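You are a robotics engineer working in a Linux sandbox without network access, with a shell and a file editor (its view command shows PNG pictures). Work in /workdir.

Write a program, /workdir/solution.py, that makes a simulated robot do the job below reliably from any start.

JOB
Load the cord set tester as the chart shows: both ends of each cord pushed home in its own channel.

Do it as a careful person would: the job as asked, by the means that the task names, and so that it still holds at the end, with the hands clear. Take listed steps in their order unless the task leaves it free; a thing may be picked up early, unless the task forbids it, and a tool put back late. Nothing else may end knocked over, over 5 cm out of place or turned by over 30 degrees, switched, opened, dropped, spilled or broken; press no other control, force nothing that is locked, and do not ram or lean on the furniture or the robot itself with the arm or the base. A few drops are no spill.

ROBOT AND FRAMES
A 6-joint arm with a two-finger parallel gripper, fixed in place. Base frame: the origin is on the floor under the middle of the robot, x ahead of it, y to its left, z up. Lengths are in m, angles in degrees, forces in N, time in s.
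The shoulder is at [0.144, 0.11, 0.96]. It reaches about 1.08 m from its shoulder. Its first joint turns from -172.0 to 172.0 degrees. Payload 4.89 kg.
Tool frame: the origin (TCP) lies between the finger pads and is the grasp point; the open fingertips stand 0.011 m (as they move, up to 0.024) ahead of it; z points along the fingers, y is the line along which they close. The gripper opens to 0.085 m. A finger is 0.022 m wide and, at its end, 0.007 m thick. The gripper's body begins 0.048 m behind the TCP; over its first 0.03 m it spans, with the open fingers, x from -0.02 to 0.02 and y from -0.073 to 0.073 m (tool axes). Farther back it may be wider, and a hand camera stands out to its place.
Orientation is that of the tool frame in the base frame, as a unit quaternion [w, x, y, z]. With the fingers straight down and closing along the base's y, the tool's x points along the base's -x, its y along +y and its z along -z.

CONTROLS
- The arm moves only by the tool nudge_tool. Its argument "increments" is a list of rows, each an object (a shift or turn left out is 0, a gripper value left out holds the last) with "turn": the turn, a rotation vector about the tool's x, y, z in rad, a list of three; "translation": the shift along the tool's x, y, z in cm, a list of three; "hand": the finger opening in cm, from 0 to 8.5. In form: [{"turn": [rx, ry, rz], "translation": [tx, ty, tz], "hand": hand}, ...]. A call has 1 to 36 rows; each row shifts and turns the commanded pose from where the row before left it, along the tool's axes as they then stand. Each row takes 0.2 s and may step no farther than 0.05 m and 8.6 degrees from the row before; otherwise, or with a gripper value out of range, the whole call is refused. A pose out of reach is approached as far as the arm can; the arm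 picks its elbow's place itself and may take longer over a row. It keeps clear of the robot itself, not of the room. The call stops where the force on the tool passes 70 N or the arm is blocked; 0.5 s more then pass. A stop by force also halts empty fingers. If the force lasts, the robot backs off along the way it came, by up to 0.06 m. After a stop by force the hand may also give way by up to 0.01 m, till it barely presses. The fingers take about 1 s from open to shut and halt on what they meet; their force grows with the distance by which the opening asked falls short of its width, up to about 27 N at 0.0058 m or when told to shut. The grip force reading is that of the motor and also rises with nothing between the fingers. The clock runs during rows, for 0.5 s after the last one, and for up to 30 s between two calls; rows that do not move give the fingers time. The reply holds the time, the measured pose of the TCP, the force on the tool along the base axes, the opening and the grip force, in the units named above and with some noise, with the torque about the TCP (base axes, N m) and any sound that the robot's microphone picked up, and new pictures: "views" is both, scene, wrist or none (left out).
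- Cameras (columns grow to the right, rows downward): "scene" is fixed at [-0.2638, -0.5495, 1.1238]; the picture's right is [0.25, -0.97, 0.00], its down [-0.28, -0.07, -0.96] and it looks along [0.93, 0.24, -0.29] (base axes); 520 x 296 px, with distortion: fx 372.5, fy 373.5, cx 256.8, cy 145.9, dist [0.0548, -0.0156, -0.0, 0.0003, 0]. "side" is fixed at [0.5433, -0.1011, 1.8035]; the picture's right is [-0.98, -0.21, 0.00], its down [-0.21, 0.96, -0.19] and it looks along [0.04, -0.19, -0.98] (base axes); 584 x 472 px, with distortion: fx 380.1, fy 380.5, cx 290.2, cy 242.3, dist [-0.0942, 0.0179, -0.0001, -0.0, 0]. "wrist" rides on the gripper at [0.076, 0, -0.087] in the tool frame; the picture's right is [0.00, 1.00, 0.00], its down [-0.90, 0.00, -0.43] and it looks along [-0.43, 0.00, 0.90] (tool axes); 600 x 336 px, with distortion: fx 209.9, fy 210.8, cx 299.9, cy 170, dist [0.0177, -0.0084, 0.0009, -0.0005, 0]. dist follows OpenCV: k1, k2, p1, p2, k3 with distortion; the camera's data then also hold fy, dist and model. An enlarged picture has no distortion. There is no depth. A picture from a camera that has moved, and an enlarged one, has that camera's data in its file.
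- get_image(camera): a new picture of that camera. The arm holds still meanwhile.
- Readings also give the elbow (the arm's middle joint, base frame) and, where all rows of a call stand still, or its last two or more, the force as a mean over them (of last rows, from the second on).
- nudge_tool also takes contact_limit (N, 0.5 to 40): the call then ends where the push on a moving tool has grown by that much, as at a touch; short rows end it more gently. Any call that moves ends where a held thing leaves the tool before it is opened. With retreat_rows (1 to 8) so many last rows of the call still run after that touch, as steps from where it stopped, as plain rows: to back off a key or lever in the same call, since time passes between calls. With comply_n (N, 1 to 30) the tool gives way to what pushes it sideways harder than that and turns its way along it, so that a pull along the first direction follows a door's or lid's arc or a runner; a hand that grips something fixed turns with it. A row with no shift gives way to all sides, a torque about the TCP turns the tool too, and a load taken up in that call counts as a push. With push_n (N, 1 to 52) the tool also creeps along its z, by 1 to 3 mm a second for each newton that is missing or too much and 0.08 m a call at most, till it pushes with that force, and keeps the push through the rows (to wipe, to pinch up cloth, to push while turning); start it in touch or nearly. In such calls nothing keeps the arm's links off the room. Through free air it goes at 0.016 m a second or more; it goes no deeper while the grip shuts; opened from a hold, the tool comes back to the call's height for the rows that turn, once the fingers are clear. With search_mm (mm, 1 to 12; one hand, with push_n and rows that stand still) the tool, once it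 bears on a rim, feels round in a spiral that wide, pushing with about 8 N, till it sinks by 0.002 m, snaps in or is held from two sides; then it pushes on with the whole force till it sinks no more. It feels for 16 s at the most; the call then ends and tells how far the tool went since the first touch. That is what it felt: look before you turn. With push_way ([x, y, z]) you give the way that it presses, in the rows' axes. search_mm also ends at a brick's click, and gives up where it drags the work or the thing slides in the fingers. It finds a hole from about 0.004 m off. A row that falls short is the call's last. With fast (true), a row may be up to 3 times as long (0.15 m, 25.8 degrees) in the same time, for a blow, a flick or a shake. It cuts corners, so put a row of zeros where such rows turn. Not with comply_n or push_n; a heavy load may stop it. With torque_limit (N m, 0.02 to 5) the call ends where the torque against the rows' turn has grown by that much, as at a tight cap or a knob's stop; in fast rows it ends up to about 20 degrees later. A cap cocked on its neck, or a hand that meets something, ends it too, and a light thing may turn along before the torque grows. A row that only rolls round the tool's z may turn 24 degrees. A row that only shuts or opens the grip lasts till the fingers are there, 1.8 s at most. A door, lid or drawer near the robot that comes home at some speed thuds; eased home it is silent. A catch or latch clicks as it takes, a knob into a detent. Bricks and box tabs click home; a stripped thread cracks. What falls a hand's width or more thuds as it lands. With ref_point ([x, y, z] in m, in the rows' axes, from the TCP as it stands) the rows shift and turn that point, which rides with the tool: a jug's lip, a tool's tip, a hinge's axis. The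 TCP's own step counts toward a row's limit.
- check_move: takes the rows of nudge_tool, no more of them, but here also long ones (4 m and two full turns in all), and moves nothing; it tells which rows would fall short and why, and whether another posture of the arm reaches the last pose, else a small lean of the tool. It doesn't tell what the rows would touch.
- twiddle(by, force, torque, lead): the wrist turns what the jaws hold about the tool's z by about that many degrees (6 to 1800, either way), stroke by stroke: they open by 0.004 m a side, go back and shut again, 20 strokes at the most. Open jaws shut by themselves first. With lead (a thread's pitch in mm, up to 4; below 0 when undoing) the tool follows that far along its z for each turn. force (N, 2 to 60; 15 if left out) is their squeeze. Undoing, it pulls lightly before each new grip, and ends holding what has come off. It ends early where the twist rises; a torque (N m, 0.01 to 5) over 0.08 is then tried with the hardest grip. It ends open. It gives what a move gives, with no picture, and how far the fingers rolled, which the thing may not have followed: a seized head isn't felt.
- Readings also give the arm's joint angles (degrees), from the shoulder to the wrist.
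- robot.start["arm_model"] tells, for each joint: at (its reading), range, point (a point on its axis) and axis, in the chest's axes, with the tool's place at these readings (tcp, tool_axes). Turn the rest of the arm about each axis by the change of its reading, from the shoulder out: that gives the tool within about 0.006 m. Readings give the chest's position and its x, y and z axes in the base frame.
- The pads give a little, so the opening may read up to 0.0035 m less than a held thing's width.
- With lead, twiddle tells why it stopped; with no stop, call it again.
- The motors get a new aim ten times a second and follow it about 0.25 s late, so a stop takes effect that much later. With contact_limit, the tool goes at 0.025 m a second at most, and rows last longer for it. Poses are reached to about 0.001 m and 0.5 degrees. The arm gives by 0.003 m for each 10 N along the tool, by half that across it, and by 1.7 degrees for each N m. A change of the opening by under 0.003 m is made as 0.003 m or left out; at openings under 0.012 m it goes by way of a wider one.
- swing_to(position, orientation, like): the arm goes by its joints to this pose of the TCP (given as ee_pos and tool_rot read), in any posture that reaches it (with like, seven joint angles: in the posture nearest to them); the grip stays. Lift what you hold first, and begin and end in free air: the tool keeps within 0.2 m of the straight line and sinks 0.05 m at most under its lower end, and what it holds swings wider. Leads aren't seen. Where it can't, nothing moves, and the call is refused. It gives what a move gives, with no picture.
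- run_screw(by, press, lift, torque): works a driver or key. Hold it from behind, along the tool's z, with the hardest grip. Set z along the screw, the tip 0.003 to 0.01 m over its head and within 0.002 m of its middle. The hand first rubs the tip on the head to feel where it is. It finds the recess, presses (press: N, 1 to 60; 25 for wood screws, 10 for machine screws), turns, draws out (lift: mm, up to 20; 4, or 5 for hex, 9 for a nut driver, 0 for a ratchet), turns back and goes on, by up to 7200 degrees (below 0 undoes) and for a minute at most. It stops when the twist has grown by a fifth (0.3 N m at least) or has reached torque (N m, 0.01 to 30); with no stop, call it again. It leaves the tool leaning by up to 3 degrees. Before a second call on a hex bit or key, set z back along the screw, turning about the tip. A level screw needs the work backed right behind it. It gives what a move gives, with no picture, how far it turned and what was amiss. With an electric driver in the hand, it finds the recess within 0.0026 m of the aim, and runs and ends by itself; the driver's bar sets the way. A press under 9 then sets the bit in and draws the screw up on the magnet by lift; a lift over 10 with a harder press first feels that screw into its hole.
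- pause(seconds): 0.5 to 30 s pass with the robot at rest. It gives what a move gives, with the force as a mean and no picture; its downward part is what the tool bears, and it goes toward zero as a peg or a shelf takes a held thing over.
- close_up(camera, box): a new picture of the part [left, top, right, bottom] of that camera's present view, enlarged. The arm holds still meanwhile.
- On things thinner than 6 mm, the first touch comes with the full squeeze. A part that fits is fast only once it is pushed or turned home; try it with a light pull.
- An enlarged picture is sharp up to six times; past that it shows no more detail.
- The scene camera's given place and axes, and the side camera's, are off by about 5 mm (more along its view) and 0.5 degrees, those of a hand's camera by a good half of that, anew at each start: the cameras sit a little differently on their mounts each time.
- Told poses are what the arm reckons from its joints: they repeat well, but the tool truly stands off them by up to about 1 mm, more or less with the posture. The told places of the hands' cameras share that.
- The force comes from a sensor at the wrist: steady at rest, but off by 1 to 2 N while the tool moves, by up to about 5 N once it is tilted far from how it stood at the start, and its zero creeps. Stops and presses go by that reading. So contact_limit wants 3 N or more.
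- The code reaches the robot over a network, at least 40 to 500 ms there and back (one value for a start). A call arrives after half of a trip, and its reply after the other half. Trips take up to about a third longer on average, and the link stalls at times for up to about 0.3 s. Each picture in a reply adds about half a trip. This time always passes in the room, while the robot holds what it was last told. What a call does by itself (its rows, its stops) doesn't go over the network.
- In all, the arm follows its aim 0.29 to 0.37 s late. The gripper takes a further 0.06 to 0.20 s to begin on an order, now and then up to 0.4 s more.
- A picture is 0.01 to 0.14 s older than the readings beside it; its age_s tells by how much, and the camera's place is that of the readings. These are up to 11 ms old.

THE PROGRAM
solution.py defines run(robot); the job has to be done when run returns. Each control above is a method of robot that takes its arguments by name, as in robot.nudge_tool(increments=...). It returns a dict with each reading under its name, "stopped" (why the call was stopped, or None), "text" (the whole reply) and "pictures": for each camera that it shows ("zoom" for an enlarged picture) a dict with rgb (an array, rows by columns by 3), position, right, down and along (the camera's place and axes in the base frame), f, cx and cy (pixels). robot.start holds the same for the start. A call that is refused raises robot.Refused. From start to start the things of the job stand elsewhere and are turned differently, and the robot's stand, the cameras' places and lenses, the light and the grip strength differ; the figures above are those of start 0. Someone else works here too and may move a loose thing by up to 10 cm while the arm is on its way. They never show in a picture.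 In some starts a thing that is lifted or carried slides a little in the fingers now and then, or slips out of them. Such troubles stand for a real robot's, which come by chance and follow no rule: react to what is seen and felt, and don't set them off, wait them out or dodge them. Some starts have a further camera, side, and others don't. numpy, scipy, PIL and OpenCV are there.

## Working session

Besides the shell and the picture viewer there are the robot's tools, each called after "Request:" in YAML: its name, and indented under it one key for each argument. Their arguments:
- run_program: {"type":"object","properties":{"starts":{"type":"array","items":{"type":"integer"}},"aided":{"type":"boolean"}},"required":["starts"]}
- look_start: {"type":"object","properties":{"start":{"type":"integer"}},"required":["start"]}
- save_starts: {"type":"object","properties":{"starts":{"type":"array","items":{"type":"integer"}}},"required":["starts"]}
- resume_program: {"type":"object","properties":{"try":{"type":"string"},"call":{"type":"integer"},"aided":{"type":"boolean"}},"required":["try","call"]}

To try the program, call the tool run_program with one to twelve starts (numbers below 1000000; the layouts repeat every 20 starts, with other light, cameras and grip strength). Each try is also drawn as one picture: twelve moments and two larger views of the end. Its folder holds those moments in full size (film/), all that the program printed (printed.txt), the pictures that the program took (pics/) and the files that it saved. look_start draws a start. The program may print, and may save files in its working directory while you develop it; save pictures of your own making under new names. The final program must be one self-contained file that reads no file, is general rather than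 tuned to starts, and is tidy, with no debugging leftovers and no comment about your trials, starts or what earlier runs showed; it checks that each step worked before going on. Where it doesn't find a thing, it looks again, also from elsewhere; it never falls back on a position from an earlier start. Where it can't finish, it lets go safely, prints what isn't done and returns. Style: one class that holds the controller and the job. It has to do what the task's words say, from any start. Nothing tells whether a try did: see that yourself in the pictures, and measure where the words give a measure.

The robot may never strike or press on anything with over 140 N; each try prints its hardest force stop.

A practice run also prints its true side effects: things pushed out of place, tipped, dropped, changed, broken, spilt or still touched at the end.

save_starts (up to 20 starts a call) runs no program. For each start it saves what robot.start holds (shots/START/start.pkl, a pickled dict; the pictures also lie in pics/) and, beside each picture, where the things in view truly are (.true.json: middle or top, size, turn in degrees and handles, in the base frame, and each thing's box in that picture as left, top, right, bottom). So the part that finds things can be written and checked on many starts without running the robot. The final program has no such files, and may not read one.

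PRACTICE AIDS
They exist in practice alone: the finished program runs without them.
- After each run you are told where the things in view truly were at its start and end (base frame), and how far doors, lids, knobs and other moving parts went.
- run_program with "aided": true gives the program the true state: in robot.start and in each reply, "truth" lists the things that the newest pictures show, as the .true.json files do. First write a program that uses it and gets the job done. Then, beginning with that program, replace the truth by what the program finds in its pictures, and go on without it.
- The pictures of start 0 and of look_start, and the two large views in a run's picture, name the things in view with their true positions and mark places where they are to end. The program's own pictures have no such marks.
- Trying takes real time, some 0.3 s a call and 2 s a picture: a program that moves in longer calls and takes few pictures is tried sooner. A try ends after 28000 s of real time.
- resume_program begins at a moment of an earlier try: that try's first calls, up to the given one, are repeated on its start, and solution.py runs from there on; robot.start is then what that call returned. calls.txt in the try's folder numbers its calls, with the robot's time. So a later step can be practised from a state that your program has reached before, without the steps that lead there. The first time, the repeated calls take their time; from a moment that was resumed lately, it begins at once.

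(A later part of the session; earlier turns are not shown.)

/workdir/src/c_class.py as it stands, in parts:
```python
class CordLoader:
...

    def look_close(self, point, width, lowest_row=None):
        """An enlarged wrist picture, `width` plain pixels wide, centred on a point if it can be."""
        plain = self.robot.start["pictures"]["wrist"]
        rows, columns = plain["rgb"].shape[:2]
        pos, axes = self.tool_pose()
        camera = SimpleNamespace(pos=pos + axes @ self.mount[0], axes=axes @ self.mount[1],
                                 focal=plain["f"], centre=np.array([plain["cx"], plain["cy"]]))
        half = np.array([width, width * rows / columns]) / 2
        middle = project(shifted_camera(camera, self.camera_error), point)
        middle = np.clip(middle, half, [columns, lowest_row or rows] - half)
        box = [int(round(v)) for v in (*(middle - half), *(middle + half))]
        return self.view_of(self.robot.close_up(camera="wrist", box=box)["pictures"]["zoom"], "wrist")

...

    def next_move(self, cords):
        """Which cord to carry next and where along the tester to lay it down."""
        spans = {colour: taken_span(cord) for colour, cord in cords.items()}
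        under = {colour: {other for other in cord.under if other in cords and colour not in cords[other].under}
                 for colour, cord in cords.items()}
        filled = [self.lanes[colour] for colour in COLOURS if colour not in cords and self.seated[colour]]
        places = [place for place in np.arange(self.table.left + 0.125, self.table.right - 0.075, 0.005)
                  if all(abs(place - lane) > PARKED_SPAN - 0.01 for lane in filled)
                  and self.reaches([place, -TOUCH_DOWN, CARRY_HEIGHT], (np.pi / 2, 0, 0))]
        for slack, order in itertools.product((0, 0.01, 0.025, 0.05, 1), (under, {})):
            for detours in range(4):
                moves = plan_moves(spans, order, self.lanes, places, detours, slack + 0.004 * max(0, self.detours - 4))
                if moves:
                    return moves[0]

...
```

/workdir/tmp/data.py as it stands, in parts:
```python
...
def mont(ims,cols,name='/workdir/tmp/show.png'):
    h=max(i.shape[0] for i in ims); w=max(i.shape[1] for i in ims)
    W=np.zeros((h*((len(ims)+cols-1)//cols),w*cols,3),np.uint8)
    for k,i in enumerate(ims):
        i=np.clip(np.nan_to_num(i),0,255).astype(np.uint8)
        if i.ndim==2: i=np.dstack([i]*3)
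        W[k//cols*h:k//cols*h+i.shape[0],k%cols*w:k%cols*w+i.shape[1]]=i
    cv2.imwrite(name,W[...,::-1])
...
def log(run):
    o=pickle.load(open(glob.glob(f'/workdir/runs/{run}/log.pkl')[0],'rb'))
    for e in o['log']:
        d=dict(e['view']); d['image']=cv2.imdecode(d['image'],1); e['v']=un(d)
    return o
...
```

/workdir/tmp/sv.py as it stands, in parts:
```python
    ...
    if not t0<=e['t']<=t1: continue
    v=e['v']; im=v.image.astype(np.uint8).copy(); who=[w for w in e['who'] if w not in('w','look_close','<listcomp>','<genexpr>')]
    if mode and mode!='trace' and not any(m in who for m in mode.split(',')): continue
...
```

Request:
run_program:
  starts: [2,11,12,13]

```text
start 2: the program ran to its end; ended at 557 s after 306 calls; force stops 0; side effects: none; picture: runs/011_start2/film.png
truly, at the start (base frame, m): white cord middle [0.644, -0.323, 0.744]; white plug middle [0.726, -0.4, 0.749], turned -142.0 degrees; white connector middle [0.675, -0.431, 0.748], turned -150.0 degrees; orange cord middle [0.536, -0.426, 0.744]; orange plug middle [0.64, -0.47, 0.749], turned -127.0 degrees; orange connector middle [0.602, -0.517, 0.748], turned -135.0 degrees; black cord middle [0.714, -0.08, 0.742]; black plug middle [0.813, -0.135, 0.749], turned -126.0 degrees; black connector middle [0.77, -0.177, 0.748], turned -134.0 degrees; red cord middle [0.409, -0.548, 0.744]; red plug middle [0.515, -0.585, 0.749], turned -116.0 degrees; red connector middle [0.48, -0.634, 0.748], turned -124.0 degrees; yellow cord middle [0.711, -0.213, 0.744]; yellow plug middle [0.813, -0.263, 0.749], turned -132.0 degrees; yellow connector middle [0.773, -0.308, 0.748], turned -140.0 degrees
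truly, at the end (base frame, m): white cord middle [0.856, -0.198, 0.761]; white plug middle [0.948, -0.257, 0.78], turned -135.0 degrees; white connector middle [0.908, -0.296, 0.78], turned -135.0 degrees; orange cord middle [0.761, -0.293, 0.761]; orange plug middle [0.859, -0.346, 0.78], turned -135.0 degrees; orange connector middle [0.819, -0.385, 0.78], turned -135.0 degrees; black cord middle [0.68, -0.375, 0.762]; black plug middle [0.771, -0.434, 0.78], turned -135.0 degrees; black connector middle [0.731, -0.473, 0.78], turned -135.0 degrees; red cord middle [0.593, -0.462, 0.76]; red plug middle [0.682, -0.522, 0.78], turned -135.0 degrees; red connector middle [0.643, -0.562, 0.78], turned -135.0 degrees; yellow cord middle [0.494, -0.56, 0.761]; yellow plug middle [0.594, -0.611, 0.78], turned -135.0 degrees; yellow connector middle [0.554, -0.65, 0.78], turned -135.0 degrees
seated 10

start 11: the program ran to its end; ended at 668 s after 389 calls; force stops 0; side effects: none; picture: runs/011_start11/film.png
truly, at the start (base frame, m): white cord middle [0.472, -0.227, 0.744]; white plug middle [0.584, -0.255, 0.749], turned -112.0 degrees; white connector middle [0.548, -0.307, 0.749], turned -121.0 degrees; orange cord middle [0.444, -0.281, 0.745]; orange plug middle [0.527, -0.356, 0.749], turned -146.0 degrees; orange connector middle [0.48, -0.391, 0.748], turned -155.0 degrees; black cord middle [0.74, 0.051, 0.744]; black plug middle [0.804, -0.042, 0.749], turned -153.0 degrees; black connector middle [0.747, -0.062, 0.748], turned -161.0 degrees; red cord middle [0.313, -0.37, 0.744]; red plug middle [0.386, -0.456, 0.749], turned -146.0 degrees; red connector middle [0.331, -0.481, 0.748], turned -154.0 degrees; yellow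 cord middle [0.571, -0.101, 0.744]; yellow plug middle [0.678, -0.136, 0.749], turned -125.0 degrees; yellow connector middle [0.645, -0.186, 0.748], turned -133.0 degrees
truly, at the end (base frame, m): white cord middle [0.75, -0.092, 0.76]; white plug middle [0.841, -0.151, 0.78], turned -135.0 degrees; white connector middle [0.802, -0.19, 0.78], turned -135.0 degrees; orange cord middle [0.657, -0.185, 0.761]; orange plug middle [0.753, -0.24, 0.78], turned -135.0 degrees; orange connector middle [0.713, -0.279, 0.78], turned -135.0 degrees; black cord middle [0.574, -0.268, 0.761]; black plug middle [0.665, -0.328, 0.78], turned -135.0 degrees; black connector middle [0.625, -0.367, 0.78], turned -135.0 degrees; red cord middle [0.487, -0.356, 0.76]; red plug middle [0.576, -0.416, 0.78], turned -135.0 degrees; red connector middle [0.536, -0.456, 0.78], turned -135.0 degrees; yellow cord middle [0.388, -0.454, 0.761]; yellow plug middle [0.488, -0.505, 0.78], turned -135.0 degrees; yellow connector middle [0.448, -0.544, 0.78], turned -135.0 degrees
seated 10

start 12: the program ran to its end; ended at 587 s after 332 calls; force stops 0; side effects: none; picture: runs/011_start12/film.png
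truly, at the start (base frame, m): white cord middle [0.424, -0.406, 0.744]; white plug middle [0.535, -0.388, 0.749], turned -89.0 degrees; white connector middle [0.528, -0.447, 0.748], turned -97.0 degrees; orange cord middle [0.386, -0.462, 0.746]; orange plug middle [0.494, -0.497, 0.749], turned -123.0 degrees; orange connector middle [0.461, -0.548, 0.748], turned -130.0 degrees; black cord middle [0.681, -0.159, 0.744]; black plug middle [0.784, -0.205, 0.749], turned -122.0 degrees; black connector middle [0.746, -0.251, 0.749], turned -129.0 degrees; red cord middle [0.32, -0.528, 0.744]; red plug middle [0.424, -0.576, 0.749], turned -121.0 degrees; red connector middle [0.376, -0.627, 0.748], turned -135.0 degrees; yellow cord middle [0.651, -0.201, 0.745]; yellow plug middle [0.703, -0.303, 0.749], turned -169.0 degrees; yellow connector middle [0.644, -0.313, 0.748], turned -176.0 degrees
truly, at the end (base frame, m): white cord middle [0.715, -0.199, 0.76]; white plug middle [0.806, -0.257, 0.78], turned -135.0 degrees; white connector middle [0.766, -0.297, 0.78], turned -135.0 degrees; orange cord middle [0.62, -0.293, 0.761]; orange plug middle [0.718, -0.346, 0.78], turned -135.0 degrees; orange connector middle [0.678, -0.385, 0.78], turned -135.0 degrees; black cord middle [0.539, -0.374, 0.762]; black plug middle [0.629, -0.434, 0.78], turned -135.0 degrees; black connector middle [0.589, -0.474, 0.78], turned -135.0 degrees; red cord middle [0.452, -0.462, 0.76]; red plug middle [0.541, -0.523, 0.78], turned -135.0 degrees; red connector middle [0.501, -0.562, 0.78], turned -135.0 degrees; yellow cord middle [0.352, -0.56, 0.763]; yellow plug middle [0.453, -0.611, 0.78], turned -135.0 degrees; yellow connector middle [0.412, -0.65, 0.78], turned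 -135.0 degrees
seated 10

start 13: the program ran to its end; ended at 574 s after 309 calls; force stops 0; side effects: none; picture: runs/011_start13/film.png
truly, at the start (base frame, m): white cord middle [0.415, -0.432, 0.744]; white plug middle [0.524, -0.461, 0.749], turned -113.0 degrees; white connector middle [0.493, -0.512, 0.748], turned -121.0 degrees; orange cord middle [0.29, -0.496, 0.745]; orange plug middle [0.397, -0.527, 0.749], turned -119.0 degrees; orange connector middle [0.369, -0.58, 0.748], turned -133.0 degrees; black cord middle [0.558, -0.175, 0.745]; black plug middle [0.666, -0.21, 0.749], turned -112.0 degrees; black connector middle [0.632, -0.26, 0.748], turned -126.0 degrees; red cord middle [0.239, -0.511, 0.745]; red plug middle [0.296, -0.61, 0.749], turned -153.0 degrees; red connector middle [0.237, -0.621, 0.748], turned -166.0 degrees; yellow cord middle [0.542, -0.255, 0.744]; yellow plug middle [0.623, -0.333, 0.749], turned -151.0 degrees; yellow connector middle [0.571, -0.365, 0.748], turned -157.0 degrees
truly, at the end (base frame, m): white cord middle [0.644, -0.269, 0.765]; white plug middle [0.735, -0.328, 0.78], turned -135.0 degrees; white connector middle [0.695, -0.367, 0.78], turned -135.0 degrees; orange cord middle [0.549, -0.364, 0.761]; orange plug middle [0.647, -0.416, 0.78], turned -135.0 degrees; orange connector middle [0.607, -0.456, 0.78], turned -135.0 degrees; black cord middle [0.468, -0.445, 0.761]; black plug middle [0.559, -0.505, 0.78], turned -135.0 degrees; black connector middle [0.519, -0.544, 0.78], turned -135.0 degrees; red cord middle [0.381, -0.533, 0.76]; red plug middle [0.47, -0.593, 0.78], turned -135.0 degrees; red connector middle [0.43, -0.633, 0.78], turned -135.0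 degrees; yellow cord middle [0.282, -0.63, 0.76]; yellow plug middle [0.382, -0.682, 0.78], turned -135.0 degrees; yellow connector middle [0.342, -0.721, 0.779], turned -135.0 degrees
seated 10
```

```bash
cd /workdir && cat > tmp/rep.py <<'EOF'
"""rep.py runprefix: short report of anomalies and statistics"""
import sys,glob,re,numpy as np
np.set_printoptions(suppress=True,precision=1,linewidth=200)
for d in sorted(glob.glob(f'/workdir/runs/{sys.argv[1]}*'),key=lambda d:int(d.split('start')[1])):
    L=open(d+'/log.txt').read().split('\n'); bad=[]; st={}; t='t0'; F=[]; Y=[]; moves=[]
    for l in L:
        m=re.search(r'\bt\d+',l)
        if m: t=m.group()
        m=re.search(r'(\w+_shift) (\w+) \[(.*)\]',l)
        if m:
            v=np.array(m.group(3).split(),float); key=m.group(1)[0]+':'+m.group(2); st.setdefault(key,[]).append(v)
            if key=='e:take_aim' and np.linalg.norm(v)>1.0 or key=='e:seat_gap' and abs(v).max()>2 or key=='e:take_end' and abs(v[1])>3: bad.append(f'{t} {key} {v}')
        elif 'snap' in l:
            F.append(np.array(re.search(r'F \[(.*?)\]',l).group(1).split(),float)); Y.append(float(l.split()[-1]))
        elif 'next_move' in l: m=re.search(r"\['(\w+)', (.*)\]",l); moves.append(m.group(1)[0]+m.group(2)[:5])
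        elif (l.rstrip().endswith('None') or '-> None' in l or '-> False' in l or 'Error' in l or 'stop:' in l and 'stop: None heard: None' not in l) and not re.search('carry.*False|put_back|unplug',l): bad.append(re.sub(r'\s+',' ',l.replace('the force on the tool changed by as much as','force').replace('array','').replace('heard: None',''))[:130])
    print('==',d.split('/')[-1],t,' '.join(moves))
    if len(sys.argv)>2:
        print('  ',' '.join(f'{k} {np.mean(v,0)}±{np.std(v,0)}' for k,v in st.items()))
        if F: print('   snaps',len(F),'F',np.mean(F,0),np.max(np.abs(F),0),'y',min(Y),max(Y))
    for b in bad[:40]: print('    ',b)
EOF
python3 tmp/rep.py 011 v
```

```text
== 011_start2 t553 o0.428 r0.125 y0.25 o-0.12 w0.403 b0.0 w-0.25
   e:take_end [0.3 1.4]±[0.3 1. ] e:take_aim [-0.1  0.1]±[0.3 0.3] s:take_aim [0.3 1. ]±[0.1 0.8] e:seat_gap [0.2 0.8]±[0.2 0.3]
   snaps 10 F [  0.7 -19.7   2.8] [ 3.3 20.6  3.5] y 0.9 1.5
      t124 stop: F [ 0.7 -4.2 0.4] open 0.0241 y -10.9
      t145 stop: F [ 0.2 -1.8 0.1] open 0.0212 y -11.0
      t209 stop: F [-0.4 -3. 0.4] open 0.0241 y -10.8
      t230 stop: F [ 0.4 -1.5 -0.1] open 0.0209 y -11.0
      t297 stop: F [-0.2 -2.6 1.1] open 0.0241 y -11.4
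      t318 stop: F [-0.5 -1.8 -0.5] open 0.0212 y -10.8
      t416 stop: F [-0.9 -3.2 -0.2] open 0.0241 y -11.1
      end_shift take_end None
     t434 take_end ['connector', ([ 38.9, -87.8, 8. ])] -> False open 38.0
     t436 e:take_end [1.  3.3]
      t448 stop: F [-0.3 -1.3 0.6] open 0.0209 y -10.7
      t515 stop: F [-0.4 -1.9 -0.2] open 0.0241 y -11.1
      t536 stop: F [-0.5 -1.3 -0.6] open 0.0212 y -10.7
== 011_start11 t665 w0.424 o-0.03 o-0.02 r0.125 o-0.00 y0.25 o-0.12 o-0.12 b0.0 w-0.25
   e:take_end [0.  1.3]±[0.5 1. ] e:take_aim [ 0.  -0.1]±[0.3 0.2] s:take_aim [0.2 1.1]±[0.2 0.9] e:seat_gap [0.2 0.9]±[0.2 0.3]
   snaps 10 F [  1.1 -18.5   3. ] [ 3.6 20.5  4.5] y 1.0 1.7
     t80 take_loop -> None open 24.0
      t169 stop: F [-0.7 -2.3 0.2] open 0.024 y -11.2
      t188 stop: F [-0.2 -1.3 0.5] open 0.0208 y -10.6
      t280 stop: F [-0.6 -1.7 -0.4] open 0.024 y -11.0
      t300 stop: F [-0.4 -1.9 -0.1] open 0.0211 y -10.7
      t354 stop: in row 4: the force on the tool changed by as much a F [-0.2 -0.1 1. ] open 0.0381 y -74.5
     t355 take_end ['plug', ([-154.2, -91. , 9. ])] -> False open 38.1
      t360 stop: in row 4: the force on the tool changed by as much a F [ 0.4 -1. 2.5] open 0.0381 y -74.4
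     t362 take_end ['plug', ([-154.9, -90.3, 9. ])] -> False open 38.1
      t368 stop: in row 4: the force on the tool changed by as much a F [ 0.1 -0.6 1.8] open 0.0384 y -73.3
     t369 take_end ['plug', ([-155.2, -90.5, 9. ])] -> False open 38.4
      t375 stop: in row 4: the force on the tool changed by as much a F [ 0.1 -0.8 1.7] open 0.0384 y -74.1
     t376 take_end ['plug', ([-154.4, -90.4, 9. ])] -> False open 38.4
      t382 stop: in row 4: the force on the tool changed by as much a F [-0.2 -0.4 1.6] open 0.0384 y -74.1
     t384 take_end ['plug', ([-154.6, -90.5, 9. ])] -> False open 38.4
      t389 stop: in row 4: the force on the tool changed by as much a F [ 0.1 -0.5 1.3] open 0.0381 y -73.2
     t391 take_end ['plug', ([-155. , -90.3, 9. ])] -> False open 38.1
      t397 stop: in row 4: the force on the tool changed by as much a F [ 0. -0.4 1.6] open 0.0381 y -73.7
     t398 take_end ['plug', ([-154.7, -90.1, 9. ])] -> False open 38.1
      t404 stop: in row 5: the force on the tool changed by as much a F [-0.1 -0.8 2. ] open 0.0384 y -74.1
     t405 take_end ['plug', ([-154.8, -90.5, 9. ])] -> False open 38.4
      t411 stop: in row 5: the force on the tool changed by as much a F [-0.5 -0.5 2. ] open 0.0378 y -74.3
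     t413 take_end ['plug', ([-154.9, -90.8, 9. ])] -> False open 37.8
      t418 stop: in row 4: the force on the tool changed by as much a F [-0.1 -0.8 1.6] open 0.0384 y -73.7
     t420 take_end ['plug', ([-155.2, -90.4, 9. ])] -> False open 38.4
      t467 stop: F [-0.6 -2. 0.3] open 0.024 y -11.3
      t487 stop: F [-1. -0.8 -0.4] open 0.0211 y -11.1
      t546 stop: F [ 1.6 -2.1 1. ] open 0.024 y -11.0
     t554 e:take_end [0.2 3.4]
      t565 stop: F [-0.3 0.1 0.1] open 0.0208 y -10.8
      t629 stop: F [ 1.1 -1.6 0.8] open 0.024 y -11.2
      t648 stop: F [ 0.1 -1.3 -1.1] open 0.0211 y -11.3
== 011_start12 t583 o-0.43 w0.409 b0.0 r0.125 y0.25 w-0.25 o-0.12 y0.25
   e:take_end [-0.6  1.6]±[0.4 1.4] e:take_aim [ 0.  -0.2]±[0.1 0.4] s:take_aim [0.1 1.2]±[0.1 0.7] e:seat_gap [0.1 0.8]±[0.2 0.3]
   snaps 10 F [ -0.8 -18.4   2.9] [ 2.3 21.7  3.6] y 0.8 1.7
      t160 stop: F [-1.6 -1.4 0. ] open 0.024 y -11.0
     t168 e:take_end [-0.1  4.3]
      t179 stop: F [-1.3 -1.6 -0.1] open 0.0213 y -10.3
      t237 stop: F [-1.3 -2. -0.3] open 0.024 y -11.4
     t252 e:take_aim [ 0.2 -1. ]
      t258 stop: F [ 0.8 -3.3 -2.8] open 0.0213 y -11.9
      t260 stop: in row 9: the force on the tool changed by as much a F [-0.1 0.7 1.2] open 0.0207 y -5.9
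     t262 push_home ['red', 'connector'] -> False 
      t267 stop: in row 5: the force on the tool changed by as much a F [-0. 0.4 0.7] open 0.0207 y -60.0
      t283 stop: F [-0.4 -0.2 -0.1] open 0.0207 y -11.2
     t332 find_in_lane ['yellow'] -> None 
      t389 stop: F [-0.7 -2.8 -0.2] open 0.024 y -10.9
      t410 stop: F [-2.1 -1.8 0.6] open 0.0213 y -11.0
      t469 stop: F [-1.3 -2.9 0.6] open 0.024 y -11.3
     t477 e:take_end [-0.3  3.2]
      t489 stop: F [-1.1 -3.3 0.6] open 0.0213 y -11.6
      t543 stop: F [ 0.1 -2.3 -0.6] open 0.024 y -11.0
      t564 stop: F [-1.1 -2.6 -0.7] open 0.0213 y -10.7
== 011_start13 t570 w-0.44 b0.0 o-0.30 r0.125 y0.25 o-0.12 w-0.25
   e:take_end [-0.7  1.6]±[0.5 1.5] e:take_aim [-0. -1.]±[0.3 2.2] s:take_aim [0.  0.9]±[0.1 0.7] e:seat_gap [0.  0.9]±[0.2 0.4]
   snaps 10 F [  0.2 -18.4   2.4] [ 1.4 21.7  3. ] y 1.2 2.2
      t130 stop: F [ 0.8 -1.4 0.3] open 0.024 y -11.3
     t139 e:take_end [0.2 5.3]
     t146 e:take_aim [ 0.6 -1.2]
      t152 stop: F [0. 0.3 0.1] open 0.0208 y -10.8
      t257 stop: F [ 0.7 -1.7 -0.5] open 0.024 y -11.1
      t279 stop: F [-0.7 -1. 0.1] open 0.0211 y -11.0
     t338 e:take_aim [-0.4 -7.8]
     t340 push_home ['yellow', 'plug'] -> False 
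      t345 stop: in row 5: the force on the tool changed by as much a F [ 0.9 -0.1 1.7] open 0.024 y -59.5
      t363 stop: F [-0.8 -2.5 -0.1] open 0.024 y -10.9
     t372 e:take_end [-0.1  3.1]
      t386 stop: F [ 0.5 -1.5 -1. ] open 0.0208 y -11.3
      t446 stop: F [-0.9 -1.7 -0.1] open 0.024 y -11.1
      t468 stop: F [-0.1 -2.3 -0.2] open 0.0208 y -10.7
      t530 stop: F [-0.9 -1.8 -0.3] open 0.024 y -11.1
     t546 e:take_aim [ 0.1 -1.1]
      t552 stop: F [ 0.4 -0.8 -0.4] open 0.0208 y -10.6
```

```bash
cd /workdir/tmp && sed -i "s/or 'stop:' in l and 'stop: None heard: None' not in l)/or 'stop:' in l and not re.search('stop: +heard: None',l))/" rep.py && cat > pk.py <<'EOF'
"""pk.py run:t[,t..] ...: pictures nearest to given times"""
from data import *
ims=[]
for a in sys.argv[1:]:
    r,ts=a.split(':'); o=log(r)
    for t in ts.split(','):
        e=min(o['log'],key=lambda e:abs(e['t']-float(t))); who=[w for w in e['who'] if w not in('w','look_close','<listcomp>','<genexpr>')]
        im=np.ascontiguousarray(e['v'].image.astype(np.uint8)[::-1,::-1]); cv2.putText(im,'%s %.0f %s'%(r.split('t')[-1],e['t'],who[0]),(3,14),0,0.5,(0,255,0),1); ims.append(im)
mont(ims,3)
EOF
python3 pk.py 011_start11:80,349,357 011_start12:247,252,332 011_start13:335,338,139 011_start2:434
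```

```text
(no output)
```

View /workdir/tmp/show.png

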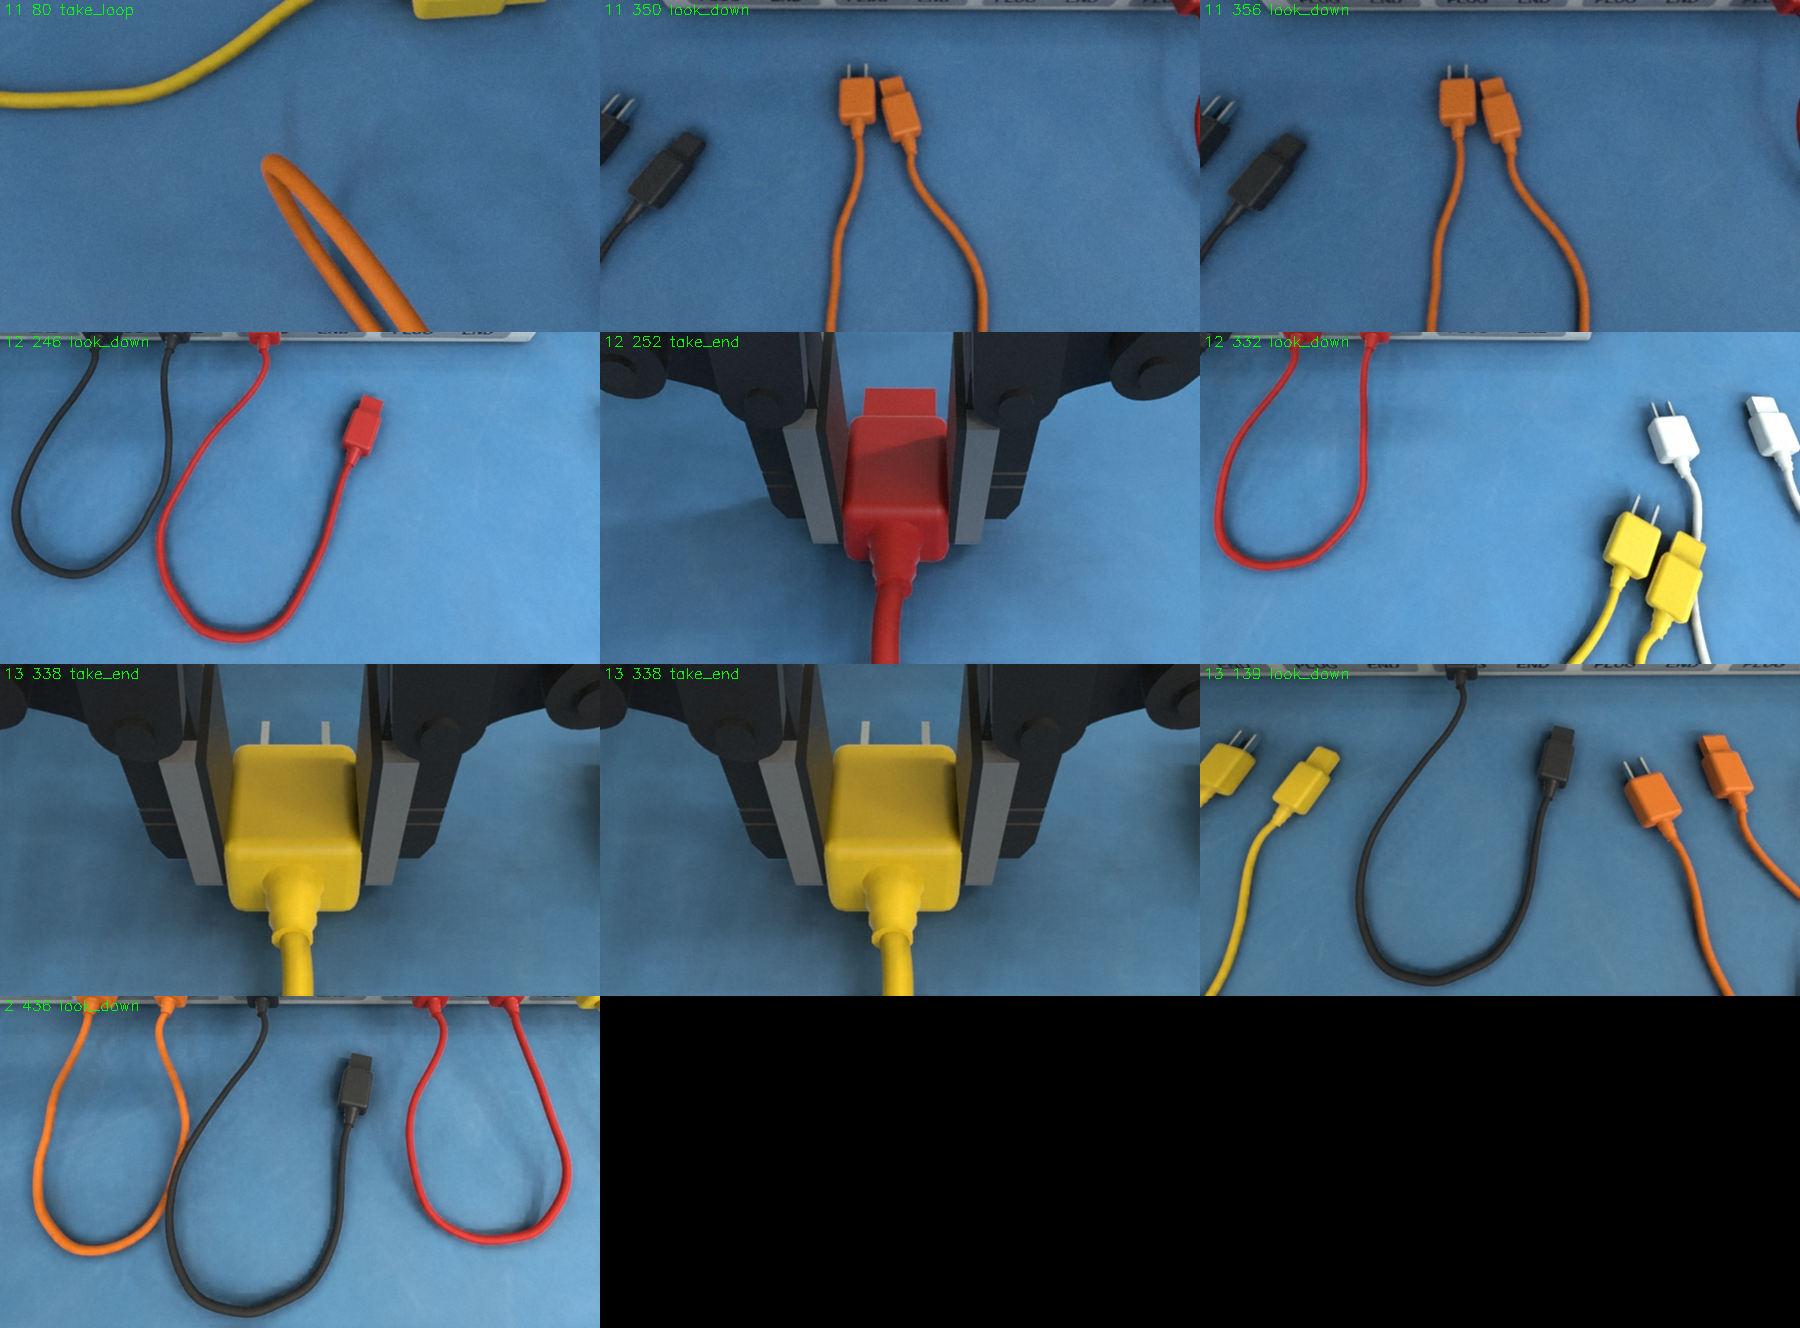

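```bash
cd /workdir/tmp && grep -E "next_move|take_loop|carry|find_in" ../runs/011_start11/log.txt | head -32 | cut -c1-90 | paste - - | column -t -s$'\t'; python3 pk.py 011_start11:66,87,95,120,215,325,333,431 011_start12:305,313 011_start13:341
```

```text
bash: column: command not found
```

View /workdir/tmp/show.png

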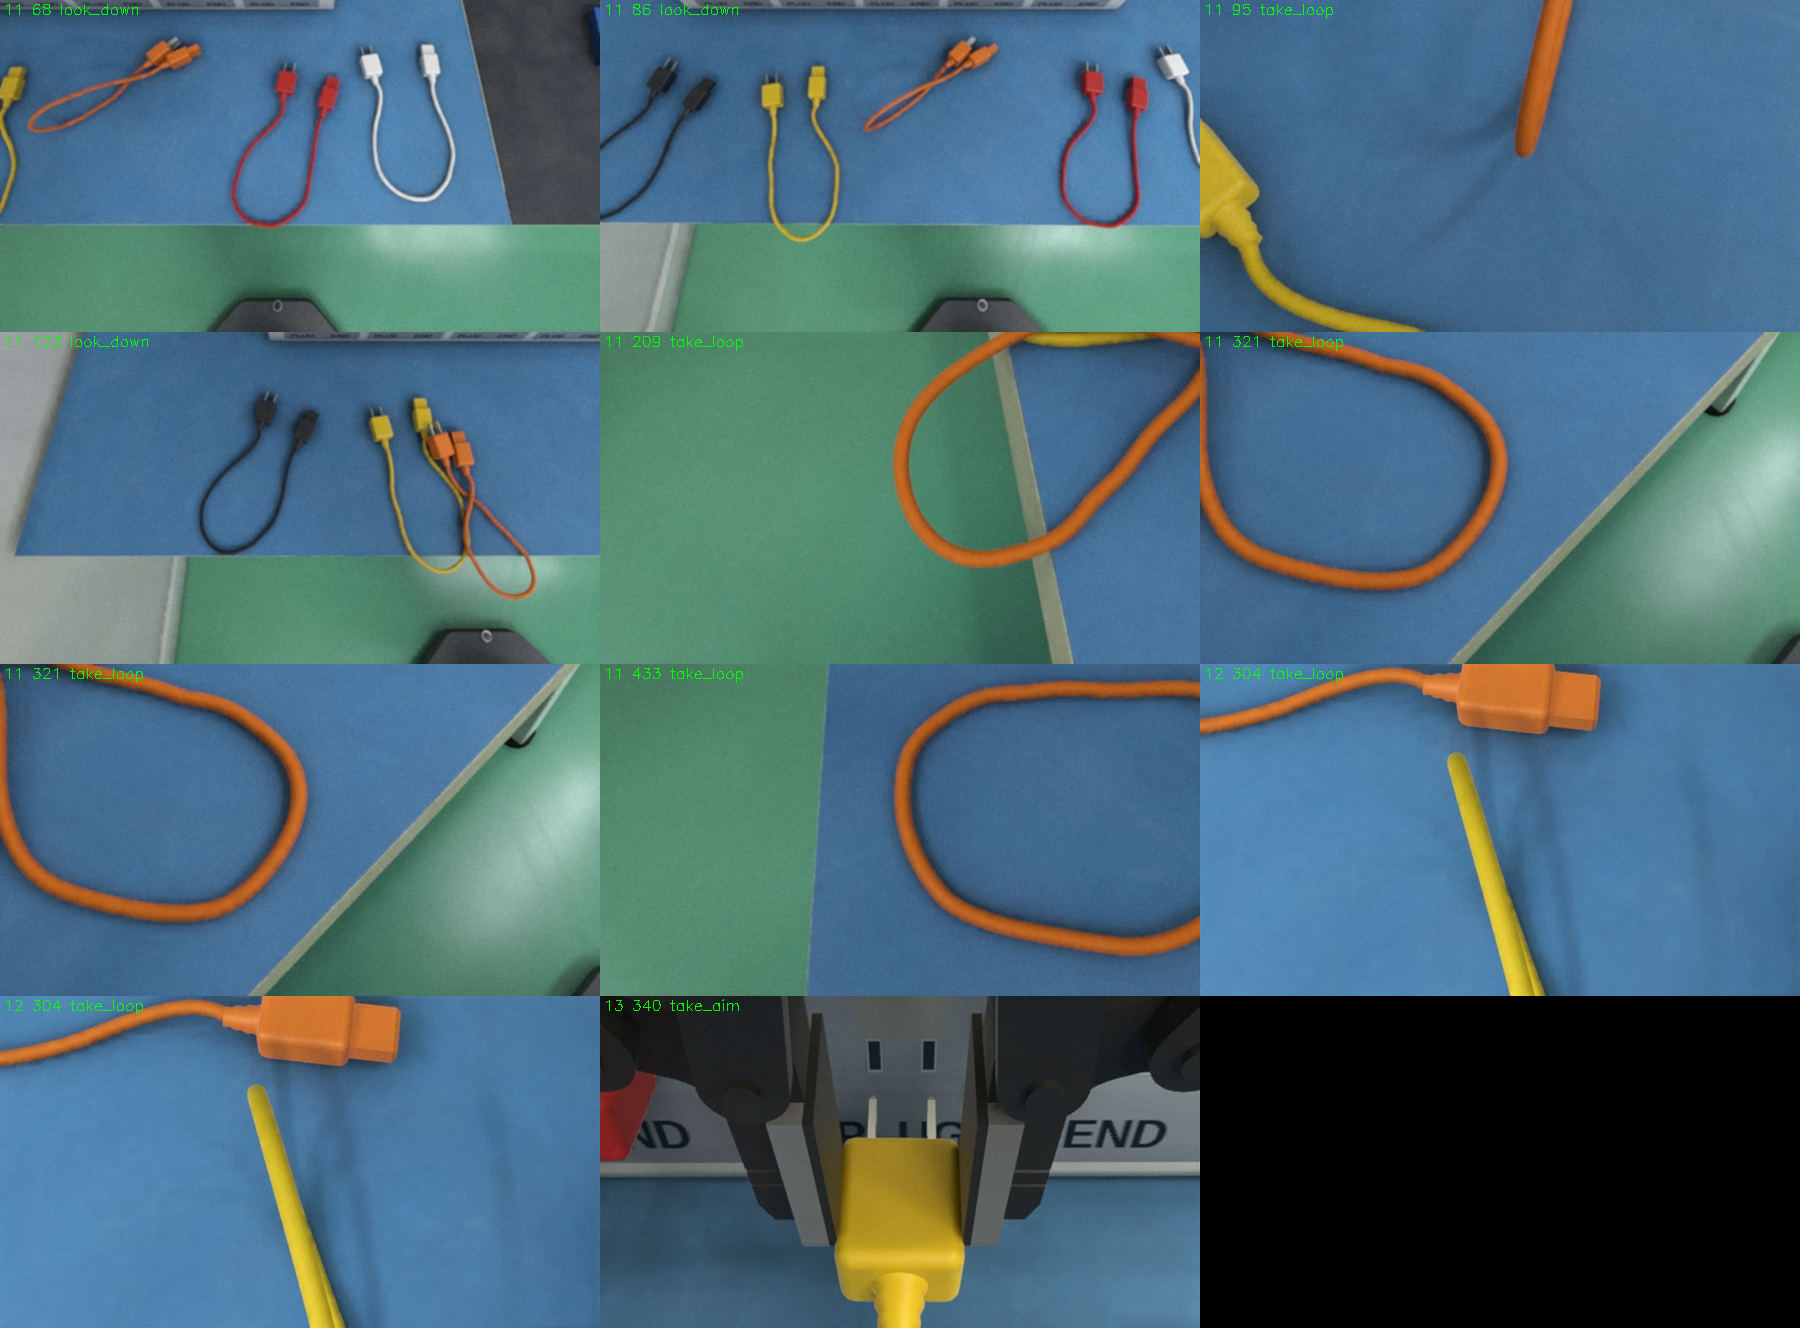

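```bash
cd /workdir && wc -l src/*.py && cat src/a_head.py
```

```text
  215 src/a_head.py
  277 src/b_vision.py
  465 src/c_class.py
   21 src/t_collect.py
   58 src/t_debug.py
 1036 total
"""Load the cord set tester: both ends of every cord pushed home in the channel the chart names.

Once the tester is found, all geometry is in its frame: the origin is on the table under the middle
of its face, x runs to the right along the face, y into the tester and z up.
"""
import itertools
from types import SimpleNamespace

import cv2
import numpy as np
from scipy import ndimage
from scipy.optimize import least_squares, linear_sum_assignment
from scipy.sparse import coo_matrix
from scipy.sparse.csgraph import dijkstra
from scipy.spatial import cKDTree
from scipy.spatial.transform import Rotation

RIGHT, AHEAD, UP = np.eye(3)
TABLE_HEIGHT = 0.74

# The tester.
TESTER_HALF, TESTER_DEPTH, TESTER_TOP = 0.3275, 0.12, 0.075
LANES = 0.125 * np.arange(-2, 3)
SOCKET_HEIGHT = 0.04
SOCKET_OFFSET = {"plug": -0.028, "connector": 0.028}
SOCKET_MARKS = {  # dark rectangles: middle across, middle up, width, height
    "plug": [(-0.00635, 0.0, 0.0027, 0.0075), (0.00635, 0.0, 0.0027, 0.0075)],
    "connector": [(0.0, -0.0004, 0.0172, 0.0100)],
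}

# The cords.
CORD_LENGTH, CORD_RADIUS = 0.345, 0.0023
END_SIZE = {"plug": np.array([0.024, 0.03, 0.018]), "connector": np.array([0.021, 0.03, 0.016])}
END_PINS = {  # middle across, size
    "plug": [(x, (0.0015, 0.016, 0.00635)) for x in (-0.00635, 0.00635)],
    "connector": [(0.0, (0.016, 0.015, 0.008))],
}
PARKED_SPAN = 0.117  # least distance between the middles of two cords laid side by side
SHADES = {  # colour, with the least and most light on it
    "white": ((243, 243, 242), 0.62, 1.2),
    "orange": ((250, 138, 56), 0.5, 1.2),
    "black": ((52, 54, 56), 0.2, 1.6),
    "red": ((215, 61, 58), 0.45, 1.25),
    "yellow": ((230, 196, 51), 0.5, 1.25),
    "table": ((85, 134, 180), 0.5, 1.35),
    "floor": ((102, 165, 133), 0.5, 1.4),
    "sheen": ((165, 215, 185), 0.8, 1.25),
    "grey": ((125, 128, 132), 0.85, 1.05),
}
COLOURS = list(SHADES)[:5]
TABLE = list(SHADES).index("table")

# The hand.
CLEAR_ROWS = 195  # rows of the wrist picture that the open fingers leave free
WIDE_OPEN = 0.085
TRAVEL_HEIGHT = 0.13
LOOP_OPENING, LOOP_GRIP_HEIGHT = 0.024, 0.025
HANG, CARRY_HEIGHT = 0.229, 0.31  # how far a cord hangs below the tool, and the tool's height then
TOUCH_DOWN = 0.06  # how far from the tester a hanging cord's ends are set on the table
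END_OPENING, END_GRIP_HEIGHT, END_LEAN = 0.038, 0.0268, np.radians(12)
STAND_OFF = 0.029  # from home to where a held end is checked before it goes in


def rotation(vector):
    return Rotation.from_rotvec(vector).as_matrix()


def direction(heading):
    """Level unit vector; heading 0 faces the tester and grows to the left."""
    return np.array([-np.sin(heading), np.cos(heading), 0.0])


def heading_of(vector):
    return np.arctan2(-vector[0], vector[1])


def wrap(angle):
    return (angle + np.pi) % (2 * np.pi) - np.pi


def tool_axes(heading, lean=0.0, roll=0.0):
    """Fingers down, camera facing `heading`, tips leaning forward and rolled about that heading."""
    upright = np.column_stack([-AHEAD, -RIGHT, -UP])
    return rotation(heading * UP) @ rotation(roll * AHEAD) @ rotation(lean * RIGHT) @ upright


def project(view, points):
    local = (np.asarray(points) - view.pos) @ view.axes
    return local[..., :2] / np.maximum(local[..., 2:], 1e-3) * view.focal + view.centre


def back_project(view, pixels, height):
    """The points at that height which the pixels show."""
    flat = (np.asarray(pixels, float) - view.centre) / view.focal
    rays = np.concatenate([flat, np.ones_like(flat[..., :1])], -1) @ view.axes.T
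    return view.pos + rays * (height - view.pos[2]) / rays[..., 2:]


def sample(image, pixels):
    """Image values at a two-dimensional array of pixels; NaN outside the picture."""
    pixels = np.clip(pixels, -9, 9999).astype(np.float32)
    return cv2.remap(image, pixels[..., 0], pixels[..., 1], cv2.INTER_LINEAR,
                     borderMode=cv2.BORDER_CONSTANT, borderValue=(np.nan,) * 4)


def level_grid(xs, ys, height):
    x, y = np.meshgrid(xs, ys)
    return np.stack([x, y, np.full_like(x, height)], -1)


def shifted_camera(view, error):
    """The view with its camera moved by error[:3] and turned by error[3:], in its own axes."""
    return SimpleNamespace(**{**vars(view), "pos": view.pos + view.axes @ error[:3],
                              "axes": view.axes @ rotation(error[3:])})


def socket_outline(lane, kind):
    """Points on the rims of a socket's dark marks, with each rim's direction and outward normal."""
    middle = np.array([lane + SOCKET_OFFSET[kind], 0, SOCKET_HEIGHT])
    rim = []
    for x, z, width, height in SOCKET_MARKS[kind]:
        centre = middle + [x, 0, z]
        for side, t in itertools.product((-1, 1), np.linspace(-0.32, 0.32, 6)):
            rim.append((centre + [side * width / 2, 0, t * height], UP, side * RIGHT))
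            rim.append((centre + [t * width, 0, side * height / 2], RIGHT, side * UP))
    return np.array(rim).transpose(1, 0, 2)


def find_edges(view, pixels, normals, reach, dark_inside):
    """Where an outline lies in the view, within `reach` pixels: its pixels and a mask of the clear ones."""
    image = cv2.GaussianBlur(view.image, (0, 0), 0.9)

    def contrast(places, width):
        step = np.nan_to_num(sample(image, places + width * normals) - sample(image, places - width * normals))
        return np.maximum(step.mean(-1), 0) if dark_inside else np.linalg.norm(step, axis=-1) / 3 ** 0.5

    span = np.arange(-reach, reach + 1)
    shifts = np.stack(np.meshgrid(span, span), -1).reshape(-1, 1, 2)
    pixels = pixels + shifts[np.sqrt(contrast(pixels + shifts, 1.5)).sum(1).argmax()]
    steps = np.arange(-3.5, 3.6, 0.25)
    slopes = contrast(pixels + steps[:, None, None] * normals, 0.5).T
    near = np.abs(steps - steps[slopes.argmax(1)][:, None]) < 2
    weights = np.maximum(slopes - 0.6 * slopes.max(1, keepdims=True), 0) * near + 1e-12
    offsets = weights @ steps / weights.sum(1)
    return pixels + offsets[:, None] * normals, (slopes.max(1) > 2.5) & (np.abs(offsets) < 3)


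def find_marks(view, outline, reach):
    """Where a socket's outline lies in the view: pixels, normals and a mask of the clear ones."""
    points, along, outward = outline
    pixels = project(view, points)
    normals = (project(view, points + 1e-4 * along) - pixels)[:, ::-1] * [1, -1]
    normals *= np.sign(np.sum(normals * (project(view, points + 1e-4 * outward) - pixels), 1))[:, None]
    normals /= np.linalg.norm(normals, axis=1, keepdims=True)
    pixels, clear = find_edges(view, pixels, normals, reach, True)
    return pixels, normals, clear


def level_shift(view, point, expected, found, normals, clear):
    """The level shift of a thing at `point` that takes its outline from where expected to where found, or None."""
    if clear.mean() < 0.55:
        return None
    gaps = np.sum((found - expected) * normals, 1)[clear]
    start = np.linalg.lstsq(normals[clear], gaps, rcond=None)[0]
    shift = least_squares(lambda x: normals[clear] @ x - gaps, start, loss="soft_l1", f_scale=0.7).x
    return back_project(view, project(view, point) + shift, point[2]) - point


def fit_sights(sights):
    """Error of the tester's place (shift, turn) and of the camera's mount from (view, outline) pairs, or None."""
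    spread = np.array([1, 1, 0.0005, 1] + [0.003] * 3 + [0.005] * 3 + [0.00025] * 3 * len(sights))
    error = np.zeros(len(spread))

    def corrected(view, x, k):
        view = shifted_camera(view, x[4:10])
        back = rotation(-x[3] * UP)
        view.pos, view.axes = back @ (view.pos - x[:3] - x[10 + 3 * k:13 + 3 * k]), back @ view.axes
        return view

    def misfit(x):
        errors = [np.sum((project(corrected(view, x, k), outline[0]) - pixels) * normals, 1) * clear / 0.7
                  for k, ((view, outline), (pixels, normals, clear)) in enumerate(zip(sights, marks))]
        return np.concatenate([*errors, x / spread])

    for _ in range(2):
        marks = [find_marks(corrected(view, error, k), outline, 70) for k, (view, outline) in enumerate(sights)]
        marks = [(pixels, normals, clear * (clear.mean() > 0.75)) for pixels, normals, clear in marks]
        fit = least_squares(misfit, error, loss="soft_l1", f_scale=2, x_scale=0.001)
        error = fit.x
    if sum(clear.any() for _, _, clear in marks) < 5 or np.percentile(np.abs(fit.fun), 80) > 2.5:
        return None
    return error[:10]


def match_tester(view, around, facing):
    """Best fit of the tester's top (a light strip with five dark plates): score, origin, heading."""
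    cell = 0.004
    x, y = np.meshgrid(np.arange(-0.324, 0.325, cell), np.arange(0, 0.113, cell))
    off_lane = np.abs(x[..., None] - LANES).min(-1)
    template = 1 - 0.75 * ((off_lane < 0.0555) & (y > 0.006) & (y < 0.05))
    template += 0.3 * ((off_lane < 0.012) & (y > 0.01) & (y < 0.046))
    template = cv2.GaussianBlur(template.astype(np.float32), (0, 0), 0.7)
    grid = level_grid(np.arange(-0.75, 0.75, cell), np.arange(-0.4, 0.5, cell), TESTER_TOP)
    red = np.ascontiguousarray(view.image[:CLEAR_ROWS, :, 0])

    def attempt(heading):
        turned = grid @ rotation(heading * UP).T + [around[0], around[1], 0]
        top = np.nan_to_num(sample(red, project(view, turned)), nan=float(np.median(red)))
        top += np.indices(top.shape).sum(0) % 2  # keeps blank areas from matching anything
        _, score, _, (col, row) = cv2.minMaxLoc(cv2.matchTemplate(top, template, cv2.TM_CCOEFF_NORMED))
        return score, turned[row, col + template.shape[1] // 2] * [1, 1, 0], heading

    best = max((attempt(facing + a) for a in np.radians(np.arange(-70, 71, 2))), key=lambda fit: fit[0])
    return max((attempt(best[2] + a) for a in np.radians(np.arange(-1.5, 1.6, 0.25))), key=lambda fit: fit[0])
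```

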